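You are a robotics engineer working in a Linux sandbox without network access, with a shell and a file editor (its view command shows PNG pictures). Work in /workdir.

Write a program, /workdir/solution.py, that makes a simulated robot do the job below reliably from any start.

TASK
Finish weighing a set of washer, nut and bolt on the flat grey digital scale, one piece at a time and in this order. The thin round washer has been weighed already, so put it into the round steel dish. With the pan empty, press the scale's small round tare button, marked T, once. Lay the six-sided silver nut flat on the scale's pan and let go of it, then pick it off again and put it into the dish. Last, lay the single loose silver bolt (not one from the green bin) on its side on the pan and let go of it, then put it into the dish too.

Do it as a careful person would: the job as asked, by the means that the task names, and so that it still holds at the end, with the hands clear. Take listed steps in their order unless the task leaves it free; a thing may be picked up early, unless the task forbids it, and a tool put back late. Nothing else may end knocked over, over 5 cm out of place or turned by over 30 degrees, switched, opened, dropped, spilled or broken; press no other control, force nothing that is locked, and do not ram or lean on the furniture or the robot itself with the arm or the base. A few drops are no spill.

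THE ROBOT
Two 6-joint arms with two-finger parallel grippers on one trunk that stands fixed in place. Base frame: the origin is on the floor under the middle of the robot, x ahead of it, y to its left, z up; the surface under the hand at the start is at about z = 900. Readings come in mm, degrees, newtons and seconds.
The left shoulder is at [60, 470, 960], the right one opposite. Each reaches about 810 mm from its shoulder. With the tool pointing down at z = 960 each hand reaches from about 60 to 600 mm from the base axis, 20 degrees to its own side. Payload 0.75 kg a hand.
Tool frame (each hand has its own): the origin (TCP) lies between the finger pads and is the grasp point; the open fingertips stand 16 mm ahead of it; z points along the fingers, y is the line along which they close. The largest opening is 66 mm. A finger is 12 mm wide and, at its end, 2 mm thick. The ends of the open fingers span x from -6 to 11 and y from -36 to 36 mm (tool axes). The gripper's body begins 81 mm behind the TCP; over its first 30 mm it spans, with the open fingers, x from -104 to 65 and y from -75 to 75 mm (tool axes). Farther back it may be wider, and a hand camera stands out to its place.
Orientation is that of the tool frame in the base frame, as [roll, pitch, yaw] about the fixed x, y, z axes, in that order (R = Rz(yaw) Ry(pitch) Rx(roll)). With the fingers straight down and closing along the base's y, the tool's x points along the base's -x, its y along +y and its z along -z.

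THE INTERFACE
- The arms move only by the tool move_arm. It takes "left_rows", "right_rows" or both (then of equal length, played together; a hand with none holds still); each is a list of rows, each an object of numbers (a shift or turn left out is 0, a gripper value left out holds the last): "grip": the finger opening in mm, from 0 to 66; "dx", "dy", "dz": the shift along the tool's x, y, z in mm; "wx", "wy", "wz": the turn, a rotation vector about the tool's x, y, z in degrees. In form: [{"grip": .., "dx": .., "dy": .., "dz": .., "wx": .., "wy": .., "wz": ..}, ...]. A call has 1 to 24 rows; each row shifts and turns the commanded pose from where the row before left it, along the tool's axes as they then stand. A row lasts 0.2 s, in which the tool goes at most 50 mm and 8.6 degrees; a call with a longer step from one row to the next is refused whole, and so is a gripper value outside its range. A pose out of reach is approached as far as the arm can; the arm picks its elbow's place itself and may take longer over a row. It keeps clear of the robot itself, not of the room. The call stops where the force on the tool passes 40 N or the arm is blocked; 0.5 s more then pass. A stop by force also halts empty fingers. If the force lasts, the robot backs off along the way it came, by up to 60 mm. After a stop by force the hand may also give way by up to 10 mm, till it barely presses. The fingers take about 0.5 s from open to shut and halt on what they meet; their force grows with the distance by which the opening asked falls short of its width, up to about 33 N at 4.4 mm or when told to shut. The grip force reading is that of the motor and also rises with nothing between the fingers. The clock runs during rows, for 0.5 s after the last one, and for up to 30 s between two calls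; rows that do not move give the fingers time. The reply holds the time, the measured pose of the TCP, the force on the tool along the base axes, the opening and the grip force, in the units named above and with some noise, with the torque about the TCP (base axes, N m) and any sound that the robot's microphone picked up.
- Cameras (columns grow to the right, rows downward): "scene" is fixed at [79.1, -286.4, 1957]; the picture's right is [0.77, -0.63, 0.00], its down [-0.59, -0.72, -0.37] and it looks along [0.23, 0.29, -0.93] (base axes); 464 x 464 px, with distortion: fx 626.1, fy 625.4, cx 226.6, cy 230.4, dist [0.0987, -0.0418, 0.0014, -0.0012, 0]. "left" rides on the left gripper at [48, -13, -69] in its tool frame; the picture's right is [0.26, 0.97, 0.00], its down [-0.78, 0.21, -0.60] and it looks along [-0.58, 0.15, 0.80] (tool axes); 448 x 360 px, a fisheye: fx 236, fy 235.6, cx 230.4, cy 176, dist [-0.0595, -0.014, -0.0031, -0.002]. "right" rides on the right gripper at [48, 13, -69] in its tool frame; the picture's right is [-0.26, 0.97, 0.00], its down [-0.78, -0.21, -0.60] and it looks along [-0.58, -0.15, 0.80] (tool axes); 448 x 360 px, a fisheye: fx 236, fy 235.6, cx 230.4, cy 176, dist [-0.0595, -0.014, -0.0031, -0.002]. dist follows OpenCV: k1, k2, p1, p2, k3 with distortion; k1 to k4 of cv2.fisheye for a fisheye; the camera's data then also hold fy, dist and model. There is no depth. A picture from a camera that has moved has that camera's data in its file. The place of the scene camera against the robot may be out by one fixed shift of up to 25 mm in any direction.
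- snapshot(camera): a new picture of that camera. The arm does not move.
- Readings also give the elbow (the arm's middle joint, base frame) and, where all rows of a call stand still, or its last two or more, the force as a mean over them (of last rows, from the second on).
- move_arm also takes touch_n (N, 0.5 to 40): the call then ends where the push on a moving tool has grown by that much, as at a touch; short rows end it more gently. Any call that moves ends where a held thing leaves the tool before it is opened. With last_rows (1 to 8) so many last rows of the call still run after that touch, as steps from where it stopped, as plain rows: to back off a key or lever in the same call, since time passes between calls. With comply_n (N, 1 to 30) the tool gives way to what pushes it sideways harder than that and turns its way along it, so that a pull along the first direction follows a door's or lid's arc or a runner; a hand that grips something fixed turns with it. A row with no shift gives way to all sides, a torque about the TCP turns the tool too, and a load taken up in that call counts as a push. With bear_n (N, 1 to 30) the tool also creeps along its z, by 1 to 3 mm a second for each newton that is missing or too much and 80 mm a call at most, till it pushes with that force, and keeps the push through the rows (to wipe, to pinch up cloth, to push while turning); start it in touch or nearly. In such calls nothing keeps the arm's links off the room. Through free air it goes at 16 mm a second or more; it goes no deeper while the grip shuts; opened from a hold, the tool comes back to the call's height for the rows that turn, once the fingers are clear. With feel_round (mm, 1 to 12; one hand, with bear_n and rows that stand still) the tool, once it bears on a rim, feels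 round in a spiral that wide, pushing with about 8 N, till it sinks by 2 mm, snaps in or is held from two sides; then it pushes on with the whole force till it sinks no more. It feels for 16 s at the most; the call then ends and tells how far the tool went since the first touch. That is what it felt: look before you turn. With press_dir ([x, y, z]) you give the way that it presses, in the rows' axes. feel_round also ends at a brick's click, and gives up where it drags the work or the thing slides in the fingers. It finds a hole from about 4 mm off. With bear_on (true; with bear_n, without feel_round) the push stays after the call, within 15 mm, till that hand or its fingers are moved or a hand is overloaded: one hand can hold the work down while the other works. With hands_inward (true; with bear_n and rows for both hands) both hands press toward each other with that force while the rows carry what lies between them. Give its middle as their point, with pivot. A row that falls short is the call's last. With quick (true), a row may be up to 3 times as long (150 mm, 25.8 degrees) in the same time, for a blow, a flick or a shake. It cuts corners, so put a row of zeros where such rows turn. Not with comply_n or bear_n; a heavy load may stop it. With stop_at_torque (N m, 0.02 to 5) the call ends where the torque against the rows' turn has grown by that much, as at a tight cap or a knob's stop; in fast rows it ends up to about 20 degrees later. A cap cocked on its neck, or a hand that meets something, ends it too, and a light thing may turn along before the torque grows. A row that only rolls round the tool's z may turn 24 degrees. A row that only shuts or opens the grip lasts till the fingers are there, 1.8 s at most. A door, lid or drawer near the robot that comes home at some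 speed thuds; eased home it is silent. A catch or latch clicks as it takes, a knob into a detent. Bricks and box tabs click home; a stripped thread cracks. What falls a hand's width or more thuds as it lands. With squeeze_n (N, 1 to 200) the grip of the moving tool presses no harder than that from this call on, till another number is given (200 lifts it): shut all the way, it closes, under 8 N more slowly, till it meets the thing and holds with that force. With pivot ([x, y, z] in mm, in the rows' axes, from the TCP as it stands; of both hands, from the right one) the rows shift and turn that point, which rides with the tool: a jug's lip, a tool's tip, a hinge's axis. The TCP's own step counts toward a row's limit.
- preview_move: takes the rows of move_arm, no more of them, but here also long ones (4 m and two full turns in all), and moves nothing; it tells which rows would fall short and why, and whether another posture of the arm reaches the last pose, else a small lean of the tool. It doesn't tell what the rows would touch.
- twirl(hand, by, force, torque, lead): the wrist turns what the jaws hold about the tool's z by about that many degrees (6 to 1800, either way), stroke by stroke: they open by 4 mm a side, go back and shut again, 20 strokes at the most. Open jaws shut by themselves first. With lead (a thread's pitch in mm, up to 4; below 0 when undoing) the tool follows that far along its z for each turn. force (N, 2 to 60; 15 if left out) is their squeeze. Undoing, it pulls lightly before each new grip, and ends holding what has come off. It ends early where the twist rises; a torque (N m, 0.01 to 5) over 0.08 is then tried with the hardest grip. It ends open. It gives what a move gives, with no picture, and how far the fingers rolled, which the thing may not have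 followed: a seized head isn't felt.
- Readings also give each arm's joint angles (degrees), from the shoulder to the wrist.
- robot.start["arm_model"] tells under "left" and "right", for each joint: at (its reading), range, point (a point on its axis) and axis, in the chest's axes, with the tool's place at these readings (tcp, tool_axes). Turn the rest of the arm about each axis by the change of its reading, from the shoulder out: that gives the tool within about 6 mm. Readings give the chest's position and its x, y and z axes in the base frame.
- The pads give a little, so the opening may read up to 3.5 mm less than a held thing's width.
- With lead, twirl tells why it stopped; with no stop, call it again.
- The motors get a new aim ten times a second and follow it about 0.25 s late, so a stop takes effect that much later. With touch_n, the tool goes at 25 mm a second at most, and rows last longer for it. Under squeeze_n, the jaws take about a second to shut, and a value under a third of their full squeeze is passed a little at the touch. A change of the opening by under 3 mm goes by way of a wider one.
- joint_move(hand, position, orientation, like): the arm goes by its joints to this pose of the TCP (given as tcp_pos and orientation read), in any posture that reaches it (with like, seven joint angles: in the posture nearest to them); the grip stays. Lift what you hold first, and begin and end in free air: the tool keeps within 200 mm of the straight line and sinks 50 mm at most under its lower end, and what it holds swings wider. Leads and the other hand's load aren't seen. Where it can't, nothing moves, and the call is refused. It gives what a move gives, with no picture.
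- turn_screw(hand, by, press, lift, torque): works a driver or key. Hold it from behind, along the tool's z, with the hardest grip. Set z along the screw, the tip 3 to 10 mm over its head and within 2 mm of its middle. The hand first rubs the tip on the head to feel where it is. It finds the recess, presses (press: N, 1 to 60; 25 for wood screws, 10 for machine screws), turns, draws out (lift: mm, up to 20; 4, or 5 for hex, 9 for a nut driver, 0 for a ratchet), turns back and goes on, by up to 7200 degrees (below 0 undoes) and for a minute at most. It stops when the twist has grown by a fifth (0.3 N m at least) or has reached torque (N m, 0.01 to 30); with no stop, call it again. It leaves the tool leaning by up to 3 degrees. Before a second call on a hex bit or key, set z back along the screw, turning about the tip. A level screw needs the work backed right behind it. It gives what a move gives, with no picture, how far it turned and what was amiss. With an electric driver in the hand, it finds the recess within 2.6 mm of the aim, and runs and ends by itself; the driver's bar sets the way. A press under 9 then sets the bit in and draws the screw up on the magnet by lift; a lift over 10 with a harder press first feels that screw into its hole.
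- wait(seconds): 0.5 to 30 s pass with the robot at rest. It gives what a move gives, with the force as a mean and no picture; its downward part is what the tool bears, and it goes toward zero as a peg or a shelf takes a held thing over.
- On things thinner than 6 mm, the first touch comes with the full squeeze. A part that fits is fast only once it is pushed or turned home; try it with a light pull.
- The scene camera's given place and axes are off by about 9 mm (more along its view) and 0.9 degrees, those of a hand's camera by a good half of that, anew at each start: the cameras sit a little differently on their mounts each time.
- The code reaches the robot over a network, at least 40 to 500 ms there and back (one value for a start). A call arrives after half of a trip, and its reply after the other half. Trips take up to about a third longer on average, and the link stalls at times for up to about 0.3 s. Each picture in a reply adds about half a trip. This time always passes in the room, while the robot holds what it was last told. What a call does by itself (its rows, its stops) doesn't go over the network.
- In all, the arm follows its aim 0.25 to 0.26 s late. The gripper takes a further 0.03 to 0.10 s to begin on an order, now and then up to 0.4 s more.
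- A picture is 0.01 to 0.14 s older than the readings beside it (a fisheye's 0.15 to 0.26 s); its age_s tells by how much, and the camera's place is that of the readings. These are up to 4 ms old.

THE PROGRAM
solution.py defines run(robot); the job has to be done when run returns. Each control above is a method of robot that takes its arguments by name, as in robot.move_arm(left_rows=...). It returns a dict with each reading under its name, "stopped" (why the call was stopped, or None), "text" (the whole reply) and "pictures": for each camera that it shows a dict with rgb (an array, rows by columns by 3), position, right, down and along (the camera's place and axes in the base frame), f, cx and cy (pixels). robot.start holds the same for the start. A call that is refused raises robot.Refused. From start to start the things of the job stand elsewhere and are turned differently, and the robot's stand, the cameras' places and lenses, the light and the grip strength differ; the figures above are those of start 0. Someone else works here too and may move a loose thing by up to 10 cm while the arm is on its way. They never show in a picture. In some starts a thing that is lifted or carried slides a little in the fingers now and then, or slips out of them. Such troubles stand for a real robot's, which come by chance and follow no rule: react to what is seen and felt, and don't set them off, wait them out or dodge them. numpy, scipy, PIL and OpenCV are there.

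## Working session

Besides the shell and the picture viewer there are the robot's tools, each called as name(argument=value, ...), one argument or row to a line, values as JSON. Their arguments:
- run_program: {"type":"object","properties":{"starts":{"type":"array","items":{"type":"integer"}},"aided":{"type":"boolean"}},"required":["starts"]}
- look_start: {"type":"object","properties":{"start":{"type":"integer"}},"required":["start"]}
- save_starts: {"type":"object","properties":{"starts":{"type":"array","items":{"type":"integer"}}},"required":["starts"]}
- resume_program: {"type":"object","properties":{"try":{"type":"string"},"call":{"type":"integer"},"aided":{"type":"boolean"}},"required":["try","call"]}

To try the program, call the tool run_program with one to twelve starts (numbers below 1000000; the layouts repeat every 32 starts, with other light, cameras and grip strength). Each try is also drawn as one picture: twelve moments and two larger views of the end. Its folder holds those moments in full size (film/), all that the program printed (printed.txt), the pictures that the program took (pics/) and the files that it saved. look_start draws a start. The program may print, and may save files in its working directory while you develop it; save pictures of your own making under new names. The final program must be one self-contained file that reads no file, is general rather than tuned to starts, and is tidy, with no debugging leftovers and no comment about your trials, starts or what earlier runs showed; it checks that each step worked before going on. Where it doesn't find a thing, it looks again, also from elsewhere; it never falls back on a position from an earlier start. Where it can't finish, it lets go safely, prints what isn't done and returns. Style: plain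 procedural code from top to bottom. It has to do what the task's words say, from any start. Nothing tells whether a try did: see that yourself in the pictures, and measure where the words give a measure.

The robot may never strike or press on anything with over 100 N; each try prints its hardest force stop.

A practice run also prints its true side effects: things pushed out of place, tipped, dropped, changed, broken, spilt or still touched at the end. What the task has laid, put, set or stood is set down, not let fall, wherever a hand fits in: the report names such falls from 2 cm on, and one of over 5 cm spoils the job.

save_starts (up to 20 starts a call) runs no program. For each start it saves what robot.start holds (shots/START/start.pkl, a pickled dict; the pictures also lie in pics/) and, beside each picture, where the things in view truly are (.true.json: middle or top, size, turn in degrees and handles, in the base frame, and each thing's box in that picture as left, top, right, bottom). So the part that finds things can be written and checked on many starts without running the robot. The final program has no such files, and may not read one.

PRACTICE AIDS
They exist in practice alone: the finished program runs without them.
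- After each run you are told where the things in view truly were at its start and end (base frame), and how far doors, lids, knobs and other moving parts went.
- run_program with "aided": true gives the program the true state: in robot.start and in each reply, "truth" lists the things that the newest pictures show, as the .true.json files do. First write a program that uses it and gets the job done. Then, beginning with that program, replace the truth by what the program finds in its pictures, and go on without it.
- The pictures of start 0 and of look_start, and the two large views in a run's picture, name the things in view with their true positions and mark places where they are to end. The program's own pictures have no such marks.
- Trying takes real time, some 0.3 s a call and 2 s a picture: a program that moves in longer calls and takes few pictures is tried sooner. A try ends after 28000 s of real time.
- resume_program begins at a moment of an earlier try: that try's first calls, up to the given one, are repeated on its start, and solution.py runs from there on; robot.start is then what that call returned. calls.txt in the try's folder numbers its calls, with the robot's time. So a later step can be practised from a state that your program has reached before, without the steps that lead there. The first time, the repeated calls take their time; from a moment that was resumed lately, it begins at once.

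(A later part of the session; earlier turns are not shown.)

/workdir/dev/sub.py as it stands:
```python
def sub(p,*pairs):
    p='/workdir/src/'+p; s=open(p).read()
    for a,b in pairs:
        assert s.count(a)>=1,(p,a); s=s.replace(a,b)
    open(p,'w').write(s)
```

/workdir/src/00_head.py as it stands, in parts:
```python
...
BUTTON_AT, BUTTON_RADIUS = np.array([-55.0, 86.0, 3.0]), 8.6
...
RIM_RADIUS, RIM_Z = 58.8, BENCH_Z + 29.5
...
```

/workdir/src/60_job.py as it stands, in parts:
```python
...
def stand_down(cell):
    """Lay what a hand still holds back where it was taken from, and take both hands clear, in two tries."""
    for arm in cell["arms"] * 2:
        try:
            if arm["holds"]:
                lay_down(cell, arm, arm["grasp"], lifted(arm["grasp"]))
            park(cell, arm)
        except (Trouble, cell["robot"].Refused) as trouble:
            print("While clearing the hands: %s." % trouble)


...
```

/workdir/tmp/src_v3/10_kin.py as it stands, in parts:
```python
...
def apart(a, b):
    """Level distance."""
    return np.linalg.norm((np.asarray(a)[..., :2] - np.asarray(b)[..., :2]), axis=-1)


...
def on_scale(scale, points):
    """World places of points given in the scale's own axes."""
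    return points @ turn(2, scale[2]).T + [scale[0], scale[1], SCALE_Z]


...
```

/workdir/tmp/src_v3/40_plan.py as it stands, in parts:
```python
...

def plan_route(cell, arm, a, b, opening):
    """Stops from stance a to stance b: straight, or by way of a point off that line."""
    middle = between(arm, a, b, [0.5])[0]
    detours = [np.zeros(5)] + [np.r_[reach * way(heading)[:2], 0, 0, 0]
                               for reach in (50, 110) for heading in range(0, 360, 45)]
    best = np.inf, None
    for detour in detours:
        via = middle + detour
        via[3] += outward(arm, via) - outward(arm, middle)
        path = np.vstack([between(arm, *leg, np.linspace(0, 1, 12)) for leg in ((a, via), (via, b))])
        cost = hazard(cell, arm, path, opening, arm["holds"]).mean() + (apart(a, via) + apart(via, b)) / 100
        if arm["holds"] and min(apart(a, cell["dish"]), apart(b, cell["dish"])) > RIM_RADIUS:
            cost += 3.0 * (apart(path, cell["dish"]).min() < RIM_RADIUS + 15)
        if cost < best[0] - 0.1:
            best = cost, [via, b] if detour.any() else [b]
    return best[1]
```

run_program(
  starts=[163,164,165,168,169,171,172,173,174,175],
)

```text
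start 163: the program ran to its end; ended at 261 s after 127 calls; force stops 0; side effects: none; picture: runs/019_start163/film.png
truly, at the start (base frame, mm): washer middle [497.0, -124.0, 919.0], turned -134.0 degrees; steel parts dish middle [325.0, -100.0, 915.0], turned 0.0 degrees; digital scale tare button middle [425.0, -14.0, 919.0], slid to -0.0 (shut 0.0, open 2.0); nut middle [308.0, -344.0, 904.0], turned 110.0 degrees; digital scale pan top [480.0, -118.0, 918.0], turned -180.0 degrees; bolt middle [397.0, 51.0, 909.0], turned 27.0 degrees; beige nutrunner bit middle [531.0, -269.0, 1003.0], turned to 0.0 degrees (shut 0.0, open 360.0); digital scale middle [480.0, -100.0, 909.0], turned -180.0 degrees; tester on key middle [640.0, 575.0, 952.0], slid to -0.0 (shut 0.0, open 2.0); tester zero key middle [640.0, 615.0, 952.0], slid to -0.0 (shut 0.0, open 2.0); tester run-down screw middle [670.0, 675.0, 981.0], turned to 0.0 degrees (shut 0.0, open 1080.0); microfibre cloth middle [676.0, 361.0, 903.0]; work bench fixture clamp middle [637.0, -97.0, 1013.0], turned to 31.0 degrees (shut 0.0, open 95.0); latch plate left screw middle [585.0, -380.0, 915.0], turned to 0.0 degrees (shut 0.0, open 1080.0); latch plate middle [571.0, -400.0, 906.0], turned 0.0 degrees; latch plate right screw middle [585.0, -420.0, 915.0], turned to 0.0 degrees (shut 0.0, open 1080.0)
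truly, at the end (base frame, mm): washer middle [312.0, -124.0, 905.0], turned -46.0 degrees; steel parts dish middle [325.0, -100.0, 915.0], turned 0.0 degrees; digital scale tare button middle [425.0, -14.0, 919.0], slid to -0.0 (shut 0.0, open 2.0); nut middle [336.0, -118.0, 908.0], turned 120.0 degrees; digital scale pan top [480.0, -118.0, 918.0], turned -180.0 degrees; bolt middle [312.0, -95.0, 913.0], turned 43.0 degrees; latch plate middle [576.0, -550.0, 906.0], turned 0.0 degrees; latch plate right screw middle [590.0, -570.0, 915.0], turned to 0.0 degrees (shut 0.0, open 1080.0); latch plate left screw middle [590.0, -530.0, 915.0], turned to 0.0 degrees (shut 0.0, open 1080.0); latch plate right screw middle [585.0, -420.0, 915.0], turned to 0.0 degrees (shut 0.0, open 1080.0); link arm middle [617.0, -670.0, 907.0], turned 0.0 degrees; latch plate middle [571.0, -400.0, 906.0], turned 0.0 degrees; latch plate left screw middle [585.0, -380.0, 915.0], turned to 0.0 degrees (shut 0.0, open 1080.0); link arm middle [617.0, -725.0, 907.0], turned 0.0 degrees; black link arm bush middle [660.0, -670.0, 920.0], slid to 0.0 (shut 0.0, open 10.0); beige nutrunner bit middle [531.0, -269.0, 1003.0], turned to 0.0 degrees (shut 0.0, open 360.0)
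truly, parts that move: digital scale tare button slides from 0 (shut) to 2 (open) mm: -0 at the start, -0 to 2 on the way, -0 at the end; beige nutrunner bit turns from 0 (shut) to 360 (open) degrees: 0 at the start, 0 to 0 on the way, 0 at the end; tester on key slides from 0 (shut) to 2 (open) mm: -0 at the start, -0 to -0 on the way, -0 at the end; tester zero key slides from 0 (shut) to 2 (open) mm: -0 at the start, -0 to -0 on the way, -0 at the end; tester run-down screw turns from 0 (shut) to 1080 (open) degrees: 0 at the start, 0 to 0 on the way, 0 at the end; work bench fixture clamp turns from 0 (shut) to 95 (open) degrees: 31 at the start, 31 to 31 on the way, 31 at the end; latch plate left screw turns from 0 (shut) to 1080 (open) degrees: 0 at the start, 0 to 0 on the way, 0 at the end; latch plate right screw turns from 0 (shut) to 1080 (open) degrees: 0 at the start, 0 to 0 on the way, 0 at the end
  74.2 STOPPED 28 stopped in row 11 (right hand): the held thing left the tool; the commanded pose is now the measured one
  75.9 SLIP approach_dish the washer slipped from the fingers
Done: the washer, the nut and the bolt lie in the dish.

start 164: the program ran to its end; ended at 276 s after 135 calls; force stops 0; side effects: washer was let fall 4 cm into its place; picture: runs/019_start164/film.png
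truly, at the start (base frame, mm): washer middle [455.0, -78.0, 919.0], turned -146.0 degrees; steel parts dish middle [318.0, -52.0, 915.0], turned -2.0 degrees; digital scale tare button middle [425.0, 36.0, 919.0], slid to -0.0 (shut 0.0, open 2.0); nut middle [292.0, -218.0, 904.0], turned -110.0 degrees; digital scale pan top [480.0, -68.0, 918.0], turned 180.0 degrees; bolt middle [336.0, 74.0, 909.0], turned -92.0 degrees; beige nutrunner bit middle [531.0, -219.0, 1003.0], turned to 0.0 degrees (shut 0.0, open 360.0); digital scale middle [480.0, -50.0, 909.0], turned 180.0 degrees; work bench fixture clamp middle [637.0, -47.0, 1013.0], turned to 31.0 degrees (shut 0.0, open 95.0); latch plate left screw middle [585.0, -330.0, 915.0], turned to 0.0 degrees (shut 0.0, open 1080.0); latch plate middle [571.0, -350.0, 906.0], turned 0.0 degrees
truly, at the end (base frame, mm): washer middle [319.0, -29.0, 905.0], turned -151.0 degrees; steel parts dish middle [318.0, -52.0, 915.0], turned -2.0 degrees; digital scale tare button middle [425.0, 36.0, 919.0], slid to -0.0 (shut 0.0, open 2.0); nut middle [298.0, -47.0, 908.0], turned -60.0 degrees; digital scale pan top [480.0, -68.0, 918.0], turned -180.0 degrees; bolt middle [330.0, -63.0, 913.0], turned -122.0 degrees; latch plate middle [576.0, -500.0, 906.0], turned 0.0 degrees; link arm middle [617.0, -620.0, 907.0], turned 0.0 degrees; link arm middle [617.0, -675.0, 907.0], turned 0.0 degrees; latch plate middle [571.0, -350.0, 906.0], turned 0.0 degrees; black link arm bush middle [660.0, -620.0, 920.0], slid to 0.0 (shut 0.0, open 10.0); latch plate left screw middle [585.0, -330.0, 915.0], turned to 0.0 degrees (shut 0.0, open 1080.0); link arm middle [617.0, -730.0, 907.0], turned 0.0 degrees; blue link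 arm bush middle [660.0, -675.0, 920.0], slid to 0.0 (shut 0.0, open 10.0); rubber stamp middle [560.0, -840.0, 939.0], turned 0.0 degrees; beige nutrunner bit middle [531.0, -219.0, 1003.0], turned to 0.0 degrees (shut 0.0, open 360.0)
truly, parts that move: digital scale tare button slides from 0 (shut) to 2 (open) mm: -0 at the start, -0 to 2 on the way, -0 at the end; beige nutrunner bit turns from 0 (shut) to 360 (open) degrees: 0 at the start, 0 to 0 on the way, 0 at the end; work bench fixture clamp turns from 0 (shut) to 95 (open) degrees: 31 at the start, 31 to 31 on the way, 31 at the end; latch plate left screw turns from 0 (shut) to 1080 (open) degrees: 0 at the start, 0 to 0 on the way, 0 at the end; tester zero key slides from 0 (shut) to 2 (open) mm: -0 at the start, -0 to -0 on the way, -0 at the end; blue link arm bush slides from 0 (shut) to 10 (open) mm: 0 at the start, 0 to 0 on the way, 0 at the end; work bench fixture swing stop turns from -90 (shut) to 0 (open) degrees: -90 at the start, -90 to -90 on the way, -90 at the end; latch plate left screw turns from 0 (shut) to 1080 (open) degrees: 0 at the start, 0 to 0 on the way, 0 at the end
  74.9 STOPPED 30 stopped in row 6 (right hand): the held thing left the tool; the commanded pose is now the measured one
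  76.5 SLIP lay_down the washer slipped from the fingers
 114.8 find nut #49 in home_in nut NONE [[0.07, 0.0], [0.17, 0.14]]
 120.6 find nut #51 in home_in nut d 53.1 [[0.0], [0.67, 0.18]]
 202.7 STOPPED 95 stopped in row 15 (right hand): the held thing left the tool; the commanded pose is now the measured one
 204.3 SLIP approach_pan the bolt slipped from the fingers
 210.2 find bolt #100 in move_piece bolt pan d 66.2 [[-0.12], [0.6, 0.44]]
Done: the washer, the nut and the bolt lie in the dish.

start 165: the program ran to its end; ended at 262 s after 119 calls; force stops 0; side effects: none; picture: runs/019_start165/film.png
truly, at the start (base frame, mm): washer middle [442.0, -164.0, 919.0], turned 21.0 degrees; steel parts dish middle [323.0, -44.0, 915.0], turned -91.0 degrees; digital scale tare button middle [425.0, -14.0, 919.0], slid to -0.0 (shut 0.0, open 2.0); nut middle [340.0, -192.0, 904.0], turned 30.0 degrees; digital scale pan top [480.0, -118.0, 918.0], turned 180.0 degrees; bolt middle [389.0, 154.0, 909.0], turned 114.0 degrees; beige nutrunner bit middle [531.0, -269.0, 1003.0], turned to 0.0 degrees (shut 0.0, open 360.0); digital scale middle [480.0, -100.0, 909.0], turned 180.0 degrees; work bench fixture clamp middle [637.0, -97.0, 1013.0], turned to 31.0 degrees (shut 0.0, open 95.0); latch plate middle [571.0, -400.0, 906.0], turned 0.0 degrees
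truly, at the end (base frame, mm): washer middle [311.0, -68.0, 905.0], turned 45.0 degrees; steel parts dish middle [323.0, -44.0, 915.0], turned -91.0 degrees; digital scale tare button middle [425.0, -14.0, 919.0], slid to -0.0 (shut 0.0, open 2.0); nut middle [334.0, -62.0, 908.0], turned 61.0 degrees; digital scale pan top [480.0, -118.0, 918.0], turned 180.0 degrees; bolt middle [308.0, -39.0, 912.0], turned 48.0 degrees; latch plate middle [576.0, -550.0, 906.0], turned 0.0 degrees; latch plate right screw middle [590.0, -570.0, 915.0], turned to 0.0 degrees (shut 0.0, open 1080.0); latch plate middle [571.0, -400.0, 906.0], turned 0.0 degrees; latch plate left screw middle [585.0, -380.0, 915.0], turned to 0.0 degrees (shut 0.0, open 1080.0); beige nutrunner bit middle [531.0, -269.0, 1003.0], turned to 0.0 degrees (shut 0.0, open 360.0); link arm middle [617.0, -670.0, 907.0], turned 0.0 degrees; link arm middle [617.0, -725.0, 907.0], turned 0.0 degrees; black link arm bush middle [660.0, -670.0, 920.0], slid to 0.0 (shut 0.0, open 10.0); latch plate middle [696.0, -555.0, 906.0], turned 0.0 degrees; blue link arm bush middle [660.0, -725.0, 920.0], slid to 0.0 (shut 0.0, open 10.0)
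truly, parts that move: digital scale tare button slides from 0 (shut) to 2 (open) mm: -0 at the start, -0 to 2 on the way, -0 at the end; beige nutrunner bit turns from 0 (shut) to 360 (open) degrees: 0 at the start, 0 to 0 on the way, 0 at the end; work bench fixture clamp turns from 0 (shut) to 95 (open) degrees: 31 at the start, 31 to 31 on the way, 31 at the end; tester zero key slides from 0 (shut) to 2 (open) mm: -0 at the start, -0 to -0 on the way, -0 at the end; blue link arm bush slides from 0 (shut) to 10 (open) mm: 0 at the start, 0 to 0 on the way, 0 at the end; silver link arm bush slides from 0 (shut) to 10 (open) mm: 0 at the start, 0 to 0 on the way, 0 at the end; work bench fixture swing stop turns from -90 (shut) to 0 (open) degrees: -90 at the start, -90 to -90 on the way, -90 at the end; latch plate left screw turns from 0 (shut) to 1080 (open) degrees: 0 at the start, 0 to 0 on the way, 0 at the end
Done: the washer, the nut and the bolt lie in the dish.

start 168: the program ran to its end; ended at 278 s after 132 calls; force stops 0; side effects: none; picture: runs/019_start168/film.png
truly, at the start (base frame, mm): washer middle [520.0, -51.0, 919.0], turned 71.0 degrees; steel parts dish middle [325.0, -100.0, 915.0], turned 0.0 degrees; digital scale tare button middle [425.0, -14.0, 919.0], slid to -0.0 (shut 0.0, open 2.0); nut middle [297.0, -217.0, 904.0], turned -47.0 degrees; digital scale pan top [480.0, -118.0, 918.0], turned -180.0 degrees; bolt middle [464.0, 139.0, 909.0], turned -48.0 degrees; beige nutrunner bit middle [531.0, -269.0, 1003.0], turned to 0.0 degrees (shut 0.0, open 360.0); digital scale middle [480.0, -100.0, 909.0], turned -180.0 degrees; tester zero key middle [640.0, 615.0, 952.0], slid to -0.0 (shut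 0.0, open 2.0); tester run-down screw middle [670.0, 675.0, 981.0], turned to 0.0 degrees (shut 0.0, open 1080.0); tester on key middle [640.0, 575.0, 952.0], slid to -0.0 (shut 0.0, open 2.0); work bench fixture clamp middle [637.0, -97.0, 1013.0], turned to 31.0 degrees (shut 0.0, open 95.0); latch plate left screw middle [585.0, -380.0, 915.0], turned to 0.0 degrees (shut 0.0, open 1080.0); latch plate middle [571.0, -400.0, 906.0], turned 0.0 degrees; latch plate right screw middle [585.0, -420.0, 915.0], turned to 0.0 degrees (shut 0.0, open 1080.0)
truly, at the end (base frame, mm): washer middle [337.0, -75.0, 905.0], turned 76.0 degrees; steel parts dish middle [325.0, -100.0, 915.0], turned 0.0 degrees; digital scale tare button middle [425.0, -14.0, 919.0], slid to -0.0 (shut 0.0, open 2.0); nut middle [343.0, -100.0, 908.0], turned -60.0 degrees; digital scale pan top [480.0, -118.0, 918.0], turned 180.0 degrees; bolt middle [318.0, -106.0, 913.0], turned -62.0 degrees; latch plate middle [576.0, -550.0, 906.0], turned 0.0 degrees; latch plate right screw middle [590.0, -570.0, 915.0], turned to 0.0 degrees (shut 0.0, open 1080.0); latch plate left screw middle [590.0, -530.0, 915.0], turned to 0.0 degrees (shut 0.0, open 1080.0); link arm middle [617.0, -670.0, 907.0], turned 0.0 degrees; latch plate right screw middle [585.0, -420.0, 915.0], turned to 0.0 degrees (shut 0.0, open 1080.0); latch plate middle [571.0, -400.0, 906.0], turned 0.0 degrees; link arm middle [617.0, -725.0, 907.0], turned 0.0 degrees; black link arm bush middle [660.0, -670.0, 920.0], slid to 0.0 (shut 0.0, open 10.0); latch plate left screw middle [585.0, -380.0, 915.0], turned to 0.0 degrees (shut 0.0, open 1080.0); blue link arm bush middle [660.0, -725.0, 920.0], slid to 0.0 (shut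 0.0, open 10.0)
truly, parts that move: digital scale tare button slides from 0 (shut) to 2 (open) mm: -0 at the start, -0 to 2 on the way, -0 at the end; beige nutrunner bit turns from 0 (shut) to 360 (open) degrees: 0 at the start, 0 to 0 on the way, 0 at the end; tester zero key slides from 0 (shut) to 2 (open) mm: -0 at the start, -0 to -0 on the way, -0 at the end; tester run-down screw turns from 0 (shut) to 1080 (open) degrees: 0 at the start, 0 to 0 on the way, 0 at the end; tester on key slides from 0 (shut) to 2 (open) mm: -0 at the start, -0 to -0 on the way, -0 at the end; work bench fixture clamp turns from 0 (shut) to 95 (open) degrees: 31 at the start, 31 to 31 on the way, 31 at the end; latch plate left screw turns from 0 (shut) to 1080 (open) degrees: 0 at the start, 0 to 0 on the way, 0 at the end; latch plate right screw turns from 0 (shut) to 1080 (open) degrees: 0 at the start, 0 to 0 on the way, 0 at the end
  72.1 STOPPED 28 stopped in row 12 (right hand): the held thing left the tool; the commanded pose is now the measured one
  73.8 SLIP approach_dish the washer slipped from the fingers
  78.4 find dish #33 in move_piece washer dish NONE [[], [-0.05]]
  78.4 find washer #33 in move_piece washer dish NONE [[0.11], [0.15, 0.12]]
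  81.5 find washer #35 in search washer d 82.1 [[0.08], [0.88, 0.19]]
  81.5 search washer [477.3, -41.1, 918.0, 0.0]
Done: the washer, the nut and the bolt lie in the dish.

start 169: the program ran to its end; ended at 271 s after 118 calls; force stops 0; side effects: none; picture: runs/019_start169/film.png
truly, at the start (base frame, mm): washer middle [524.0, -92.0, 919.0], turned 58.0 degrees; steel parts dish middle [325.0, -100.0, 915.0], turned 0.0 degrees; digital scale tare button middle [425.0, -14.0, 919.0], slid to -0.0 (shut 0.0, open 2.0); nut middle [306.0, -188.0, 904.0], turned 115.0 degrees; digital scale pan top [480.0, -118.0, 918.0], turned -180.0 degrees; bolt middle [455.0, 101.0, 909.0], turned 63.0 degrees; beige nutrunner bit middle [531.0, -269.0, 1003.0], turned to 0.0 degrees (shut 0.0, open 360.0); digital scale middle [480.0, -100.0, 909.0], turned -180.0 degrees; work bench fixture clamp middle [637.0, -97.0, 1013.0], turned to 31.0 degrees (shut 0.0, open 95.0); latch plate middle [571.0, -400.0, 906.0], turned 0.0 degrees
truly, at the end (base frame, mm): washer middle [337.0, -75.0, 905.0], turned 72.0 degrees; steel parts dish middle [325.0, -100.0, 915.0], turned 0.0 degrees; digital scale tare button middle [425.0, -14.0, 919.0], slid to -0.0 (shut 0.0, open 2.0); nut middle [314.0, -87.0, 908.0], turned 120.0 degrees; digital scale pan top [480.0, -118.0, 918.0], turned -180.0 degrees; bolt middle [314.0, -109.0, 911.0], turned 146.0 degrees; latch plate middle [576.0, -550.0, 906.0], turned 0.0 degrees; latch plate right screw middle [590.0, -570.0, 915.0], turned to 0.0 degrees (shut 0.0, open 1080.0); latch plate right screw middle [585.0, -420.0, 915.0], turned to 0.0 degrees (shut 0.0, open 1080.0); latch plate middle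 [571.0, -400.0, 906.0], turned 0.0 degrees; latch plate left screw middle [585.0, -380.0, 915.0], turned to 0.0 degrees (shut 0.0, open 1080.0); link arm middle [617.0, -670.0, 907.0], turned 0.0 degrees; beige nutrunner bit middle [531.0, -269.0, 1003.0], turned to 0.0 degrees (shut 0.0, open 360.0); link arm middle [617.0, -725.0, 907.0], turned 0.0 degrees; black link arm bush middle [660.0, -670.0, 920.0], slid to 0.0 (shut 0.0, open 10.0); latch plate middle [696.0, -555.0, 906.0], turned 0.0 degrees
truly, parts that move: digital scale tare button slides from 0 (shut) to 2 (open) mm: -0 at the start, -0 to 2 on the way, -0 at the end; beige nutrunner bit turns from 0 (shut) to 360 (open) degrees: 0 at the start, 0 to 0 on the way, 0 at the end; work bench fixture clamp turns from 0 (shut) to 95 (open) degrees: 31 at the start, 31 to 31 on the way, 31 at the end; latch plate right screw turns from 0 (shut) to 1080 (open) degrees: 0 at the start, 0 to 0 on the way, 0 at the end; latch plate left screw turns from 0 (shut) to 1080 (open) degrees: 0 at the start, 0 to 0 on the way, 0 at the end; work bench fixture swing stop turns from -90 (shut) to 0 (open) degrees: -90 at the start, -90 to -90 on the way, -90 at the end; inspection lamp switch turns from 0 (shut) to 90 (open) degrees: -0 at the start, -0 to -0 on the way, -0 at the end; latch plate left screw turns from 0 (shut) to 1080 (open) degrees: 0 at the start, 0 to 0 on the way, 0 at the end
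Done: the washer, the nut and the bolt lie in the dish.

start 171: the program ran to its end; ended at 248 s after 118 calls; force stops 0; side effects: none; picture: runs/019_start171/film.png
truly, at the start (base frame, mm): washer middle [425.0, -19.0, 919.0], turned 60.0 degrees; steel parts dish middle [296.0, -75.0, 915.0], turned 93.0 degrees; digital scale tare button middle [425.0, 36.0, 919.0], slid to -0.0 (shut 0.0, open 2.0); nut middle [291.0, -268.0, 904.0], turned -141.0 degrees; digital scale pan top [480.0, -68.0, 918.0], turned 180.0 degrees; bolt middle [361.0, 130.0, 909.0], turned 59.0 degrees; beige nutrunner bit middle [531.0, -219.0, 1003.0], turned to 0.0 degrees (shut 0.0, open 360.0); digital scale middle [480.0, -50.0, 909.0], turned 180.0 degrees; work bench fixture clamp middle [637.0, -47.0, 1013.0], turned to 31.0 degrees (shut 0.0, open 95.0); latch plate middle [571.0, -350.0, 906.0], turned 0.0 degrees
truly, at the end (base frame, mm): washer middle [308.0, -51.0, 905.0], turned 75.0 degrees; steel parts dish middle [296.0, -75.0, 915.0], turned 93.0 degrees; digital scale tare button middle [425.0, 36.0, 919.0], slid to -0.0 (shut 0.0, open 2.0); nut middle [282.0, -58.0, 908.0], turned -118.0 degrees; digital scale pan top [480.0, -68.0, 918.0], turned 180.0 degrees; bolt middle [301.0, -93.0, 913.0], turned 30.0 degrees; latch plate middle [576.0, -500.0, 906.0], turned 0.0 degrees; link arm middle [617.0, -620.0, 907.0], turned 0.0 degrees; link arm middle [617.0, -675.0, 907.0], turned 0.0 degrees; latch plate middle [571.0, -350.0, 906.0], turned 0.0 degrees; black link arm bush middle [660.0, -620.0, 920.0], slid to 0.0 (shut 0.0, open 10.0); latch plate left screw middle [585.0, -330.0, 915.0], turned to 0.0 degrees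 (shut 0.0, open 1080.0); blue link arm bush middle [660.0, -675.0, 920.0], slid to 0.0 (shut 0.0, open 10.0); link arm middle [617.0, -730.0, 907.0], turned 0.0 degrees; beige nutrunner bit middle [531.0, -219.0, 1003.0], turned to 0.0 degrees (shut 0.0, open 360.0); latch plate middle [696.0, -505.0, 906.0], turned 0.0 degrees
truly, parts that move: digital scale tare button slides from 0 (shut) to 2 (open) mm: -0 at the start, -0 to 2 on the way, -0 at the end; beige nutrunner bit turns from 0 (shut) to 360 (open) degrees: 0 at the start, 0 to 0 on the way, 0 at the end; work bench fixture clamp turns from 0 (shut) to 95 (open) degrees: 31 at the start, 31 to 31 on the way, 31 at the end; tester on key slides from 0 (shut) to 2 (open) mm: -0 at the start, -0 to -0 on the way, -0 at the end; tester zero key slides from 0 (shut) to 2 (open) mm: -0 at the start, -0 to -0 on the way, -0 at the end; silver link arm bush slides from 0 (shut) to 10 (open) mm: 0 at the start, 0 to 0 on the way, 0 at the end; work bench fixture swing stop turns from -90 (shut) to 0 (open) degrees: -90 at the start, -90 to -90 on the way, -90 at the end; latch plate left screw turns from 0 (shut) to 1080 (open) degrees: 0 at the start, 0 to 0 on the way, 0 at the end
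Done: the washer, the nut and the bolt lie in the dish.

start 172: the program ran to its end; ended at 237 s after 114 calls; force stops 0; side effects: none; picture: runs/019_start172/film.png
truly, at the start (base frame, mm): washer middle [470.0, -179.0, 919.0], turned -83.0 degrees; steel parts dish middle [375.0, -100.0, 915.0], turned 0.0 degrees; digital scale tare button middle [475.0, -14.0, 919.0], slid to -0.0 (shut 0.0, open 2.0); nut middle [315.0, -304.0, 904.0], turned -142.0 degrees; digital scale pan top [530.0, -118.0, 918.0], turned 180.0 degrees; bolt middle [359.0, -20.0, 909.0], turned 180.0 degrees; beige nutrunner bit middle [581.0, -269.0, 1003.0], turned to 0.0 degrees (shut 0.0, open 360.0); digital scale middle [530.0, -100.0, 909.0], turned 180.0 degrees; tester on key middle [690.0, 575.0, 952.0], slid to -0.0 (shut 0.0, open 2.0); tester zero key middle [690.0, 615.0, 952.0], slid to -0.0 (shut 0.0, open 2.0); microfibre cloth middle [726.0, 361.0, 903.0]; work bench fixture clamp middle [687.0, -97.0, 1013.0], turned to 31.0 degrees (shut 0.0, open 95.0); latch plate left screw middle [635.0, -380.0, 915.0], turned to 0.0 degrees (shut 0.0, open 1080.0)
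truly, at the end (base frame, mm): washer middle [364.0, -124.0, 905.0], turned -76.0 degrees; steel parts dish middle [375.0, -101.0, 915.0], turned 0.0 degrees; digital scale tare button middle [475.0, -14.0, 919.0], slid to -0.0 (shut 0.0, open 2.0); nut middle [387.0, -112.0, 908.0], turned -136.0 degrees; digital scale pan top [530.0, -118.0, 918.0], turned 180.0 degrees; bolt middle [363.0, -95.0, 913.0], turned -137.0 degrees; latch plate middle [626.0, -550.0, 906.0], turned 0.0 degrees; latch plate right screw middle [640.0, -570.0, 915.0], turned to 0.0 degrees (shut 0.0, open 1080.0); latch plate middle [621.0, -400.0, 906.0], turned 0.0 degrees; link arm middle [667.0, -670.0, 907.0], turned 0.0 degrees; latch plate left screw middle [635.0, -380.0, 915.0], turned to 0.0 degrees (shut 0.0, open 1080.0); link arm middle [667.0, -725.0, 907.0], turned 0.0 degrees; beige nutrunner bit middle [581.0, -269.0, 1003.0], turned to 0.0 degrees (shut 0.0, open 360.0); black link arm bush middle [710.0, -670.0, 920.0], slid to 0.0 (shut 0.0, open 10.0); link arm middle [667.0, -780.0, 907.0], turned 0.0 degrees; blue link arm bush middle [710.0, -725.0, 920.0], slid to 0.0 (shut 0.0, open 10.0)
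truly, parts that move: digital scale tare button slides from 0 (shut) to 2 (open) mm: -0 at the start, -0 to 2 on the way, -0 at the end; beige nutrunner bit turns from 0 (shut) to 360 (open) degrees: 0 at the start, 0 to 0 on the way, 0 at the end; tester on key slides from 0 (shut) to 2 (open) mm: -0 at the start, -0 to -0 on the way, -0 at the end; tester zero key slides from 0 (shut) to 2 (open) mm: -0 at the start, -0 to -0 on the way, -0 at the end; work bench fixture clamp turns from 0 (shut) to 95 (open) degrees: 31 at the start, 31 to 31 on the way, 31 at the end; latch plate left screw turns from 0 (shut) to 1080 (open) degrees: 0 at the start, 0 to 0 on the way, 0 at the end; black link arm bush slides from 0 (shut) to 10 (open) mm: 0 at the start, 0 to 0 on the way, 0 at the end; work bench fixture swing stop turns from -90 (shut) to 0 (open) degrees: -90 at the start, -90 to -90 on the way, -90 at the end
Done: the washer, the nut and the bolt lie in the dish.

start 173: the program ran to its end; ended at 286 s after 125 calls; force stops 0; side effects: none; picture: runs/019_start173/film.png
truly, at the start (base frame, mm): washer middle [515.0, -127.0, 919.0], turned -15.0 degrees; steel parts dish middle [361.0, 5.0, 915.0], turned -12.0 degrees; digital scale tare button middle [475.0, 36.0, 919.0], slid to -0.0 (shut 0.0, open 2.0); nut middle [385.0, -226.0, 904.0], turned 79.0 degrees; digital scale pan top [530.0, -68.0, 918.0], turned 180.0 degrees; bolt middle [355.0, 148.0, 909.0], turned 24.0 degrees; digital scale middle [530.0, -50.0, 909.0], turned 180.0 degrees; beige nutrunner bit middle [581.0, -219.0, 1003.0], turned to 0.0 degrees (shut 0.0, open 360.0); work bench fixture clamp middle [687.0, -47.0, 1013.0], turned to 31.0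 degrees (shut 0.0, open 95.0)
truly, at the end (base frame, mm): washer middle [372.0, 27.0, 905.0], turned 46.0 degrees; steel parts dish middle [361.0, 5.0, 915.0], turned -12.0 degrees; digital scale tare button middle [475.0, 36.0, 919.0], slid to -0.0 (shut 0.0, open 2.0); nut middle [349.0, 15.0, 908.0], turned 121.0 degrees; digital scale pan top [530.0, -68.0, 918.0], turned -180.0 degrees; bolt middle [362.0, -7.0, 913.0], turned -2.0 degrees; latch plate middle [626.0, -500.0, 906.0], turned 0.0 degrees; latch plate right screw middle [640.0, -520.0, 915.0], turned to 0.0 degrees (shut 0.0, open 1080.0); latch plate left screw middle [640.0, -480.0, 915.0], turned to 0.0 degrees (shut 0.0, open 1080.0); link arm middle [667.0, -620.0, 907.0], turned 0.0 degrees; latch plate right screw middle [635.0, -370.0, 915.0], turned to 0.0 degrees (shut 0.0, open 1080.0); latch plate middle [621.0, -350.0, 906.0], turned 0.0 degrees; link arm middle [667.0, -675.0, 907.0], turned 0.0 degrees; latch plate left screw middle [635.0, -330.0, 915.0], turned to 0.0 degrees (shut 0.0, open 1080.0); black link arm bush middle [710.0, -620.0, 920.0], slid to 0.0 (shut 0.0, open 10.0); link arm middle [667.0, -730.0, 907.0], turned 0.0 degrees
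truly, parts that move: digital scale tare button slides from 0 (shut) to 2 (open) mm: -0 at the start, -0 to 2 on the way, -0 at the end; beige nutrunner bit turns from 0 (shut) to 360 (open) degrees: 0 at the start, 0 to 0 on the way, 0 at the end; work bench fixture clamp turns from 0 (shut) to 95 (open) degrees: 31 at the start, 31 to 31 on the way, 31 at the end; latch plate right screw turns from 0 (shut) to 1080 (open) degrees: 0 at the start, 0 to 0 on the way, 0 at the end; latch plate left screw turns from 0 (shut) to 1080 (open) degrees: 0 at the start, 0 to 0 on the way, 0 at the end; silver link arm bush slides from 0 (shut) to 10 (open) mm: 0 at the start, 0 to 0 on the way, 0 at the end; work bench fixture swing stop turns from -90 (shut) to 0 (open) degrees: -90 at the start, -90 to -90 on the way, -90 at the end; latch plate left screw turns from 0 (shut) to 1080 (open) degrees: 0 at the start, 0 to 0 on the way, 0 at the end
  63.7 find washer #23 in home_in washer NONE [[0.05], [0.16, 0.15]]
  68.2 find washer #25 in home_in washer d 51.9 [[0.11], [0.42, 0.18]]
Done: the washer, the nut and the bolt lie in the dish.

start 174: the program ran to its end; ended at 246 s after 119 calls; force stops 0; side effects: none; picture: runs/019_start174/film.png
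truly, at the start (base frame, mm): washer middle [467.0, -61.0, 919.0], turned 124.0 degrees; steel parts dish middle [311.0, -18.0, 915.0], turned -97.0 degrees; digital scale tare button middle [425.0, -14.0, 919.0], slid to -0.0 (shut 0.0, open 2.0); nut middle [291.0, -141.0, 904.0], turned 36.0 degrees; digital scale pan top [480.0, -118.0, 918.0], turned -180.0 degrees; bolt middle [387.0, 156.0, 909.0], turned -64.0 degrees; beige nutrunner bit middle [531.0, -269.0, 1003.0], turned to 0.0 degrees (shut 0.0, open 360.0); digital scale middle [480.0, -100.0, 909.0], turned -180.0 degrees; work bench fixture clamp middle [637.0, -97.0, 1013.0], turned to 31.0 degrees (shut 0.0, open 95.0); latch plate middle [571.0, -400.0, 906.0], turned 0.0 degrees
truly, at the end (base frame, mm): washer middle [324.0, 6.0, 905.0], turned 134.0 degrees; steel parts dish middle [311.0, -18.0, 915.0], turned -97.0 degrees; digital scale tare button middle [425.0, -14.0, 919.0], slid to -0.0 (shut 0.0, open 2.0); nut middle [300.0, -6.0, 908.0], turned 59.0 degrees; digital scale pan top [480.0, -118.0, 918.0], turned -180.0 degrees; bolt middle [303.0, -30.0, 913.0], turned -32.0 degrees; latch plate middle [576.0, -550.0, 906.0], turned 0.0 degrees; latch plate left screw middle [590.0, -530.0, 915.0], turned to 0.0 degrees (shut 0.0, open 1080.0); latch plate right screw middle [590.0, -570.0, 915.0], turned to 0.0 degrees (shut 0.0, open 1080.0); latch plate middle [571.0, -400.0, 906.0], turned 0.0 degrees; beige nutrunner bit middle [531.0, -269.0, 1003.0], turned to 0.0 degrees (shut 0.0, open 360.0); link arm middle [617.0, -670.0, 907.0], turned 0.0 degrees; black link arm bush middle [660.0, -670.0, 920.0], slid to 0.0 (shut 0.0, open 10.0); link arm middle [617.0, -725.0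, 907.0], turned 0.0 degrees; latch plate middle [696.0, -555.0, 906.0], turned 0.0 degrees; blue link arm bush middle [660.0, -725.0, 920.0], slid to 0.0 (shut 0.0, open 10.0)
truly, parts that move: digital scale tare button slides from 0 (shut) to 2 (open) mm: -0 at the start, -0 to 2 on the way, -0 at the end; beige nutrunner bit turns from 0 (shut) to 360 (open) degrees: 0 at the start, 0 to 0 on the way, 0 at the end; work bench fixture clamp turns from 0 (shut) to 95 (open) degrees: 31 at the start, 31 to 31 on the way, 31 at the end; tester on key slides from 0 (shut) to 2 (open) mm: -0 at the start, -0 to -0 on the way, -0 at the end; tester zero key slides from 0 (shut) to 2 (open) mm: -0 at the start, -0 to -0 on the way, -0 at the end; black link arm bush slides from 0 (shut) to 10 (open) mm: 0 at the start, 0 to 0 on the way, 0 at the end; work bench fixture swing stop turns from -90 (shut) to 0 (open) degrees: -90 at the start, -90 to -90 on the way, -90 at the end; latch plate left screw turns from 0 (shut) to 1080 (open) degrees: 0 at the start, 0 to 0 on the way, 0 at the end
 174.8 find bolt #83 in home_in bolt d 63.4 [[0.07], [0.51, 0.22]]
Done: the washer, the nut and the bolt lie in the dish.

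start 175: the program ran to its end; ended at 273 s after 120 calls; force stops 0; side effects: none; picture: runs/019_start175/film.png
truly, at the start (base frame, mm): washer middle [500.0, -20.0, 919.0], turned -116.0 degrees; steel parts dish middle [295.0, -4.0, 915.0], turned 91.0 degrees; digital scale tare button middle [425.0, 86.0, 919.0], slid to -0.0 (shut 0.0, open 2.0); nut middle [443.0, -167.0, 904.0], turned -5.0 degrees; digital scale pan top [480.0, -18.0, 918.0], turned -180.0 degrees; bolt middle [362.0, 236.0, 909.0], turned 40.0 degrees; beige nutrunner bit middle [531.0, -169.0, 1003.0], turned to 0.0 degrees (shut 0.0, open 360.0); digital scale middle [480.0, 0.0, 909.0], turned -180.0 degrees; work bench fixture clamp middle [637.0, 3.0, 1013.0], turned to 31.0 degrees (shut 0.0, open 95.0); latch plate left screw middle [585.0, -280.0, 915.0], turned to 0.0 degrees (shut 0.0, open 1080.0); latch plate middle [571.0, -300.0, 906.0], turned 0.0 degrees; latch plate right screw middle [585.0, -320.0, 915.0], turned to 0.0 degrees (shut 0.0, open 1080.0)
truly, at the end (base frame, mm): washer middle [308.0, 21.0, 905.0], turned -76.0 degrees; steel parts dish middle [295.0, -4.0, 915.0], turned 91.0 degrees; digital scale tare button middle [425.0, 86.0, 919.0], slid to -0.0 (shut 0.0, open 2.0); nut middle [282.0, 12.0, 908.0], turned 0.0 degrees; digital scale pan top [480.0, -18.0, 918.0], turned -180.0 degrees; bolt middle [287.0, -15.0, 913.0], turned -32.0 degrees; latch plate middle [576.0, -450.0, 906.0], turned 0.0 degrees; link arm middle [617.0, -570.0, 907.0], turned 0.0 degrees; link arm middle [617.0, -625.0, 907.0], turned 0.0 degrees; link arm middle [617.0, -680.0, 907.0], turned 0.0 degrees; black link arm bush middle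 [660.0, -570.0, 920.0], slid to 0.0 (shut 0.0, open 10.0); rubber stamp middle [560.0, -790.0, 939.0], turned 0.0 degrees; blue link arm bush middle [660.0, -625.0, 920.0], slid to 0.0 (shut 0.0, open 10.0); silver link arm bush middle [660.0, -680.0, 920.0], slid to 0.0 (shut 0.0, open 10.0); latch plate right screw middle [585.0, -320.0, 915.0], turned to 0.0 degrees (shut 0.0, open 1080.0); latch plate middle [571.0, -300.0, 906.0], turned 0.0 degrees
truly, parts that move: digital scale tare button slides from 0 (shut) to 2 (open) mm: -0 at the start, -0 to 2 on the way, -0 at the end; beige nutrunner bit turns from 0 (shut) to 360 (open) degrees: 0 at the start, 0 to 0 on the way, 0 at the end; work bench fixture clamp turns from 0 (shut) to 95 (open) degrees: 31 at the start, 31 to 31 on the way, 31 at the end; latch plate left screw turns from 0 (shut) to 1080 (open) degrees: 0 at the start, 0 to 0 on the way, 0 at the end; latch plate right screw turns from 0 (shut) to 1080 (open) degrees: 0 at the start, 0 to 0 on the way, 0 at the end; latch plate right screw turns from 0 (shut) to 1080 (open) degrees: 0 at the start, 0 to 0 on the way, 0 at the end; latch plate left screw turns from 0 (shut) to 1080 (open) degrees: 0 at the start, 0 to 0 on the way, 0 at the end; latch plate right screw turns from 0 (shut) to 1080 (open) degrees: 0 at the start, 0 to 0 on the way, 0 at the end
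Done: the washer, the nut and the bolt lie in the dish.
```

```bash
cd /workdir/runs; grep -v "look #" 019_start164/notes.txt | sed -n 8,70p | cut -c1-130; grep -h "Trouble\|While" 019*/printed.txt; grep -c "SOUND.*click" 019*/notes.txt | tr '\n' ' '
```

```text
  48.9 plan_transfer washer dish right [469.2, -92.5, 918.0, 45.0, 15.0] 40
  57.5 find washer #21 in home_in washer d 0.6 [[0.91]]
  60.0 find washer #23 in home_in washer d 0.5 [[0.86]]
  68.5 pick_up washer held 22.4
  72.3 find dish #29 in approach_dish d 2.0 [[0.89]]
  74.9 STOPPED 30 stopped in row 6 (right hand): the held thing left the tool; the commanded pose is now the measured one
  76.5 SLIP lay_down the washer slipped from the fingers
  80.6 find dish #35 in move_piece washer dish d 0.0 [[0.81]]
  80.6 find washer #35 in move_piece washer dish d 9.6 [[0.47]]
  80.6 move_piece washer dish done
  80.6 plan_press left [439.5, 21.9, 921.0, 315.0, 20.0]
  98.3 SOUND 42 click
 100.5 plan_transfer nut pan right [307.2, -232.0, 900.0, 60.0, 15.0] 34
 112.1 find nut #47 in home_in nut d 2.0 [[0.7]]
 114.8 find nut #49 in home_in nut NONE [[0.07, 0.0], [0.17, 0.14]]
 114.8 pick_up nut again
 114.8 plan_transfer nut pan right [305.9, -230.5, 900.0, 8.6, 15.0] 34
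 120.6 find nut #51 in home_in nut d 53.1 [[0.0], [0.67, 0.18]]
 120.6 pick_up nut again
 120.6 plan_transfer nut pan right [304.4, -283.6, 900.0, 10.1, 15.0] 34
 123.9 find nut #53 in home_in nut d 0.7 [[0.83]]
 126.5 find nut #55 in home_in nut d 0.2 [[0.67]]
 135.9 pick_up nut held 15.1
 153.5 find nut #68 in move_piece nut pan d 2.8 [[0.63]]
 153.5 move_piece nut pan done
 153.5 plan_transfer nut dish right [475.4, -83.7, 918.0, 45.4, 15.0] 34
 155.8 find nut #70 in home_in nut d 0.7 [[0.67]]
 159.8 find nut #73 in home_in nut d 0.5 [[0.65]]
 168.4 pick_up nut held 15.3
 172.5 find dish #79 in approach_dish d 1.2 [[0.71]]
 182.6 find dish #86 in move_piece nut dish d 0.4 [[0.81]]
 182.6 find nut #86 in move_piece nut dish d 1.7 [[0.49]]
 182.6 move_piece nut dish done
 182.6 plan_transfer bolt pan right [351.2, 58.0, 900.0, 90.0, 25.0] 28
 186.7 find bolt #88 in home_in bolt d 2.8 [[0.66]]
 189.3 find bolt #90 in home_in bolt d 0.7 [[0.52]]
 199.0 pick_up bolt held 8.7
 202.7 STOPPED 95 stopped in row 15 (right hand): the held thing left the tool; the commanded pose is now the measured one
 204.3 SLIP approach_pan the bolt slipped from the fingers
 210.2 find bolt #100 in move_piece bolt pan d 66.2 [[-0.12], [0.6, 0.44]]
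 210.2 plan_transfer bolt pan right [429.3, -22.1, 918.0, 69.8, 20.0] 28
 216.1 find bolt #102 in home_in bolt d 1.4 [[0.63]]
 219.1 find bolt #104 in home_in bolt d 0.4 [[0.61]]
 227.9 pick_up bolt held 8.8
 241.2 find bolt #116 in move_piece bolt pan d 2.6 [[0.73]]
 241.2 move_piece bolt pan done
 241.2 plan_transfer bolt dish right [492.6, -84.9, 918.0, 46.0, 20.0] 28
 243.6 find bolt #118 in home_in bolt d 2.5 [[0.76]]
 246.6 find bolt #120 in home_in bolt d 0.5 [[0.5]]
 255.7 pick_up bolt held 8.5
 259.9 find dish #126 in approach_dish d 1.6 [[0.7]]
 269.8 find dish #133 in move_piece bolt dish d 1.2 [[0.73]]
 269.8 find bolt #133 in move_piece bolt dish d 1.0 [[0.64]]
 269.8 move_piece bolt dish done
019_start163/notes.txt:1 019_start164/notes.txt:1 019_start165/notes.txt:1 019_start168/notes.txt:1 019_start169/notes.txt:1 019_start171/notes.txt:1 019_start172/notes.txt:1 019_start173/notes.txt:1 019_start174/notes.txt:1 019_start175/notes.txt:1 
```

View /workdir/runs/019_start164/film.png

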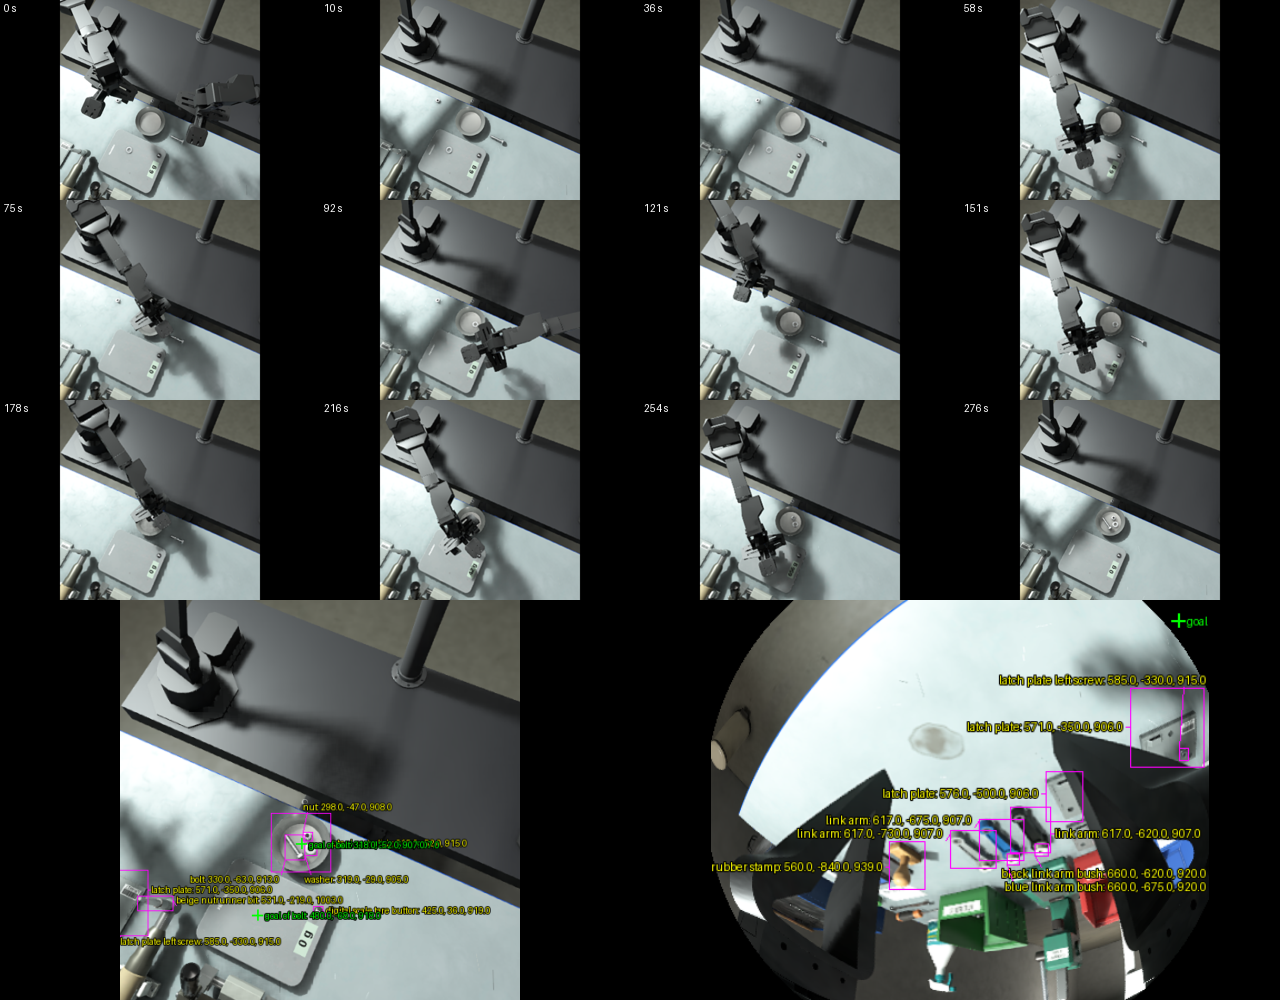

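```bash
cd /workdir/dev; cat t50.py; cat data.py | head -30; python3 - <<'E'
from sub import sub
sub('40_plan.py',
('''def plan_route(cell''','''def spill_risk(cell, path):
    """Cost of carrying a piece where a slip would do harm: past the dish, over the button, or off the bench."""
    from_dish = apart(path, cell["dish"])
    passes_dish = from_dish.min() < RIM_RADIUS + 15 and from_dish[[0, -1]].min() > RIM_RADIUS
    over_button = np.clip((45 - apart(path, on_scale(cell["scale"], BUTTON_AT)).min()) / 15, 0, 1)
    return 3.0 * passes_dish + 1.5 * over_button + 0.3 * max(cell["front"] + 25 - path[:, 0].min(), 0)


def plan_route(cell'''),
('''        if arm["holds"] and min(apart(a, cell["dish"]), apart(b, cell["dish"])) > RIM_RADIUS:
            cost += 3.0 * (apart(path, cell["dish"]).min() < RIM_RADIUS + 15)
''','''        if arm["holds"]:
            cost += spill_risk(cell, path)
'''))
E
./build.sh dev/wrap.py
```

```text
# replan offline from logged states: t50.py run
from data import *
class Fake:
    def __init__(s,p): s.p=p
    def snapshot(s,camera): return dict(pictures={camera:s.p})
def cell_of(run):
    L=load(run);sc=[(r,k) for n,r,k in L if n=='snapshot' and 'scene' in r['pictures']][1]
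    st=[k['state'] for n,r,k in L if n=='snapshot' and k['tag'].startswith('home_in')][0]
    cell=dict(robot=Fake(sc[0]['pictures']['scene']),scale=st['scale'],dish=st['dish'],overhead=st['overhead'],pieces=dict(st['pieces']),failed=[],arms=[dict(sc[1]['state']['arms'][h]) for h in HANDS])
    v=scene_view(cell);cell['front']=bench_front(cell,v);map_equipment(cell,v)
    cell['arms']=[dict(st['arms'][h],sightings=[1],parked=False) for h in HANDS]
    return cell
if __name__=='__main__':
  for run in sys.argv[1:]:
    cell=cell_of(run)
    for n,g in(('washer','dish'),('nut','pan'),('bolt','pan')):
        arm,s,o=plan_transfer(cell,n,g);print(run,n,arm['hand'],s.round(),o,stance_joints(arm,s).round(),hazard(cell,arm,s[None],o,n).round(1))
from load import *
def tpose(t): return np.r_[t['centre'][:2],t['foot_top_z'][0],t['yaw']].astype(float)
def frames(pattern='0[0-9][0-9]_*',first=9):
    """yield dict(run,n,tag,cam,rgb,view,cell,truth,arm) for each logged snapshot"""
    for run in sorted(glob.glob('/workdir/runs/'+pattern)):
        run=os.path.basename(run)
        if int(run[:3])<first or not os.path.exists(f'/workdir/runs/{run}/log.pkl'): continue
        L=load(run); th={}
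        for j,(name,r,k) in enumerate(L):
            for t in r.get('truth') or []: th[t['name']]=t
            if name!='snapshot' or 'nut' not in th or 'bolt' not in th: continue
            (cam,p),=r['pictures'].items(); st=k['state']
            S=tpose(th['digital scale']) if 'digital scale' in th else None
            cell=dict(scale=np.r_[S[:2],wrap(S[3]-180)],dish=tpose(th['steel parts dish'])[:3],pieces={n:tpose(th[n]) for n in PIECES})
            if cam=='scene':
                v=make_view(p,*camera_pose(p)); arm=None
                s,seen=seek_scale(v,cell['scale'],60,np.arange(-4,5,4)); v,seen,e=fit_scale(v,seen,[8,.4,30,10],(5,3,2))
                R=turn(2,cell['scale'][2]-seen[2]); v.update(place=R@(v['place']-on_scale(seen,0*UP))+on_scale(cell['scale'],0*UP),axes=R@v['axes'])
            else:
                arm=dict(st['arms'][cam])
                if not arm['error'].any(): continue
                if k['tag'].startswith('calibrate'): continue
                v=make_view(p,**hand_camera(arm,arm['q'])); mask_fingers(arm,v)
            yield dict(run=run,n=k['n'],tag=k['tag'],cam=cam,rgb=p['rgb'],view=v,cell=cell,truth=dict(th),arm=arm)
def crop(f,point,mm,size=200):
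    v=f['view'];uv=project(v,point);half=mm*v['lens']['f']/np.linalg.norm(point-v['place'])
    s=size/(2*half);M=np.array([[s,0,size/2-s*uv[0]],[0,s,size/2-s*uv[1]]])
    return cv2.warpAffine(f['rgb'],M,(size,size),flags=cv2.INTER_CUBIC),(lambda P:(project(v,P)@M[:,:2].T+M[:,2]))
def label(im,t): cv2.putText(im,t,(2,12),0,0.42,(255,255,0),1); return im
1536 solution.py
```

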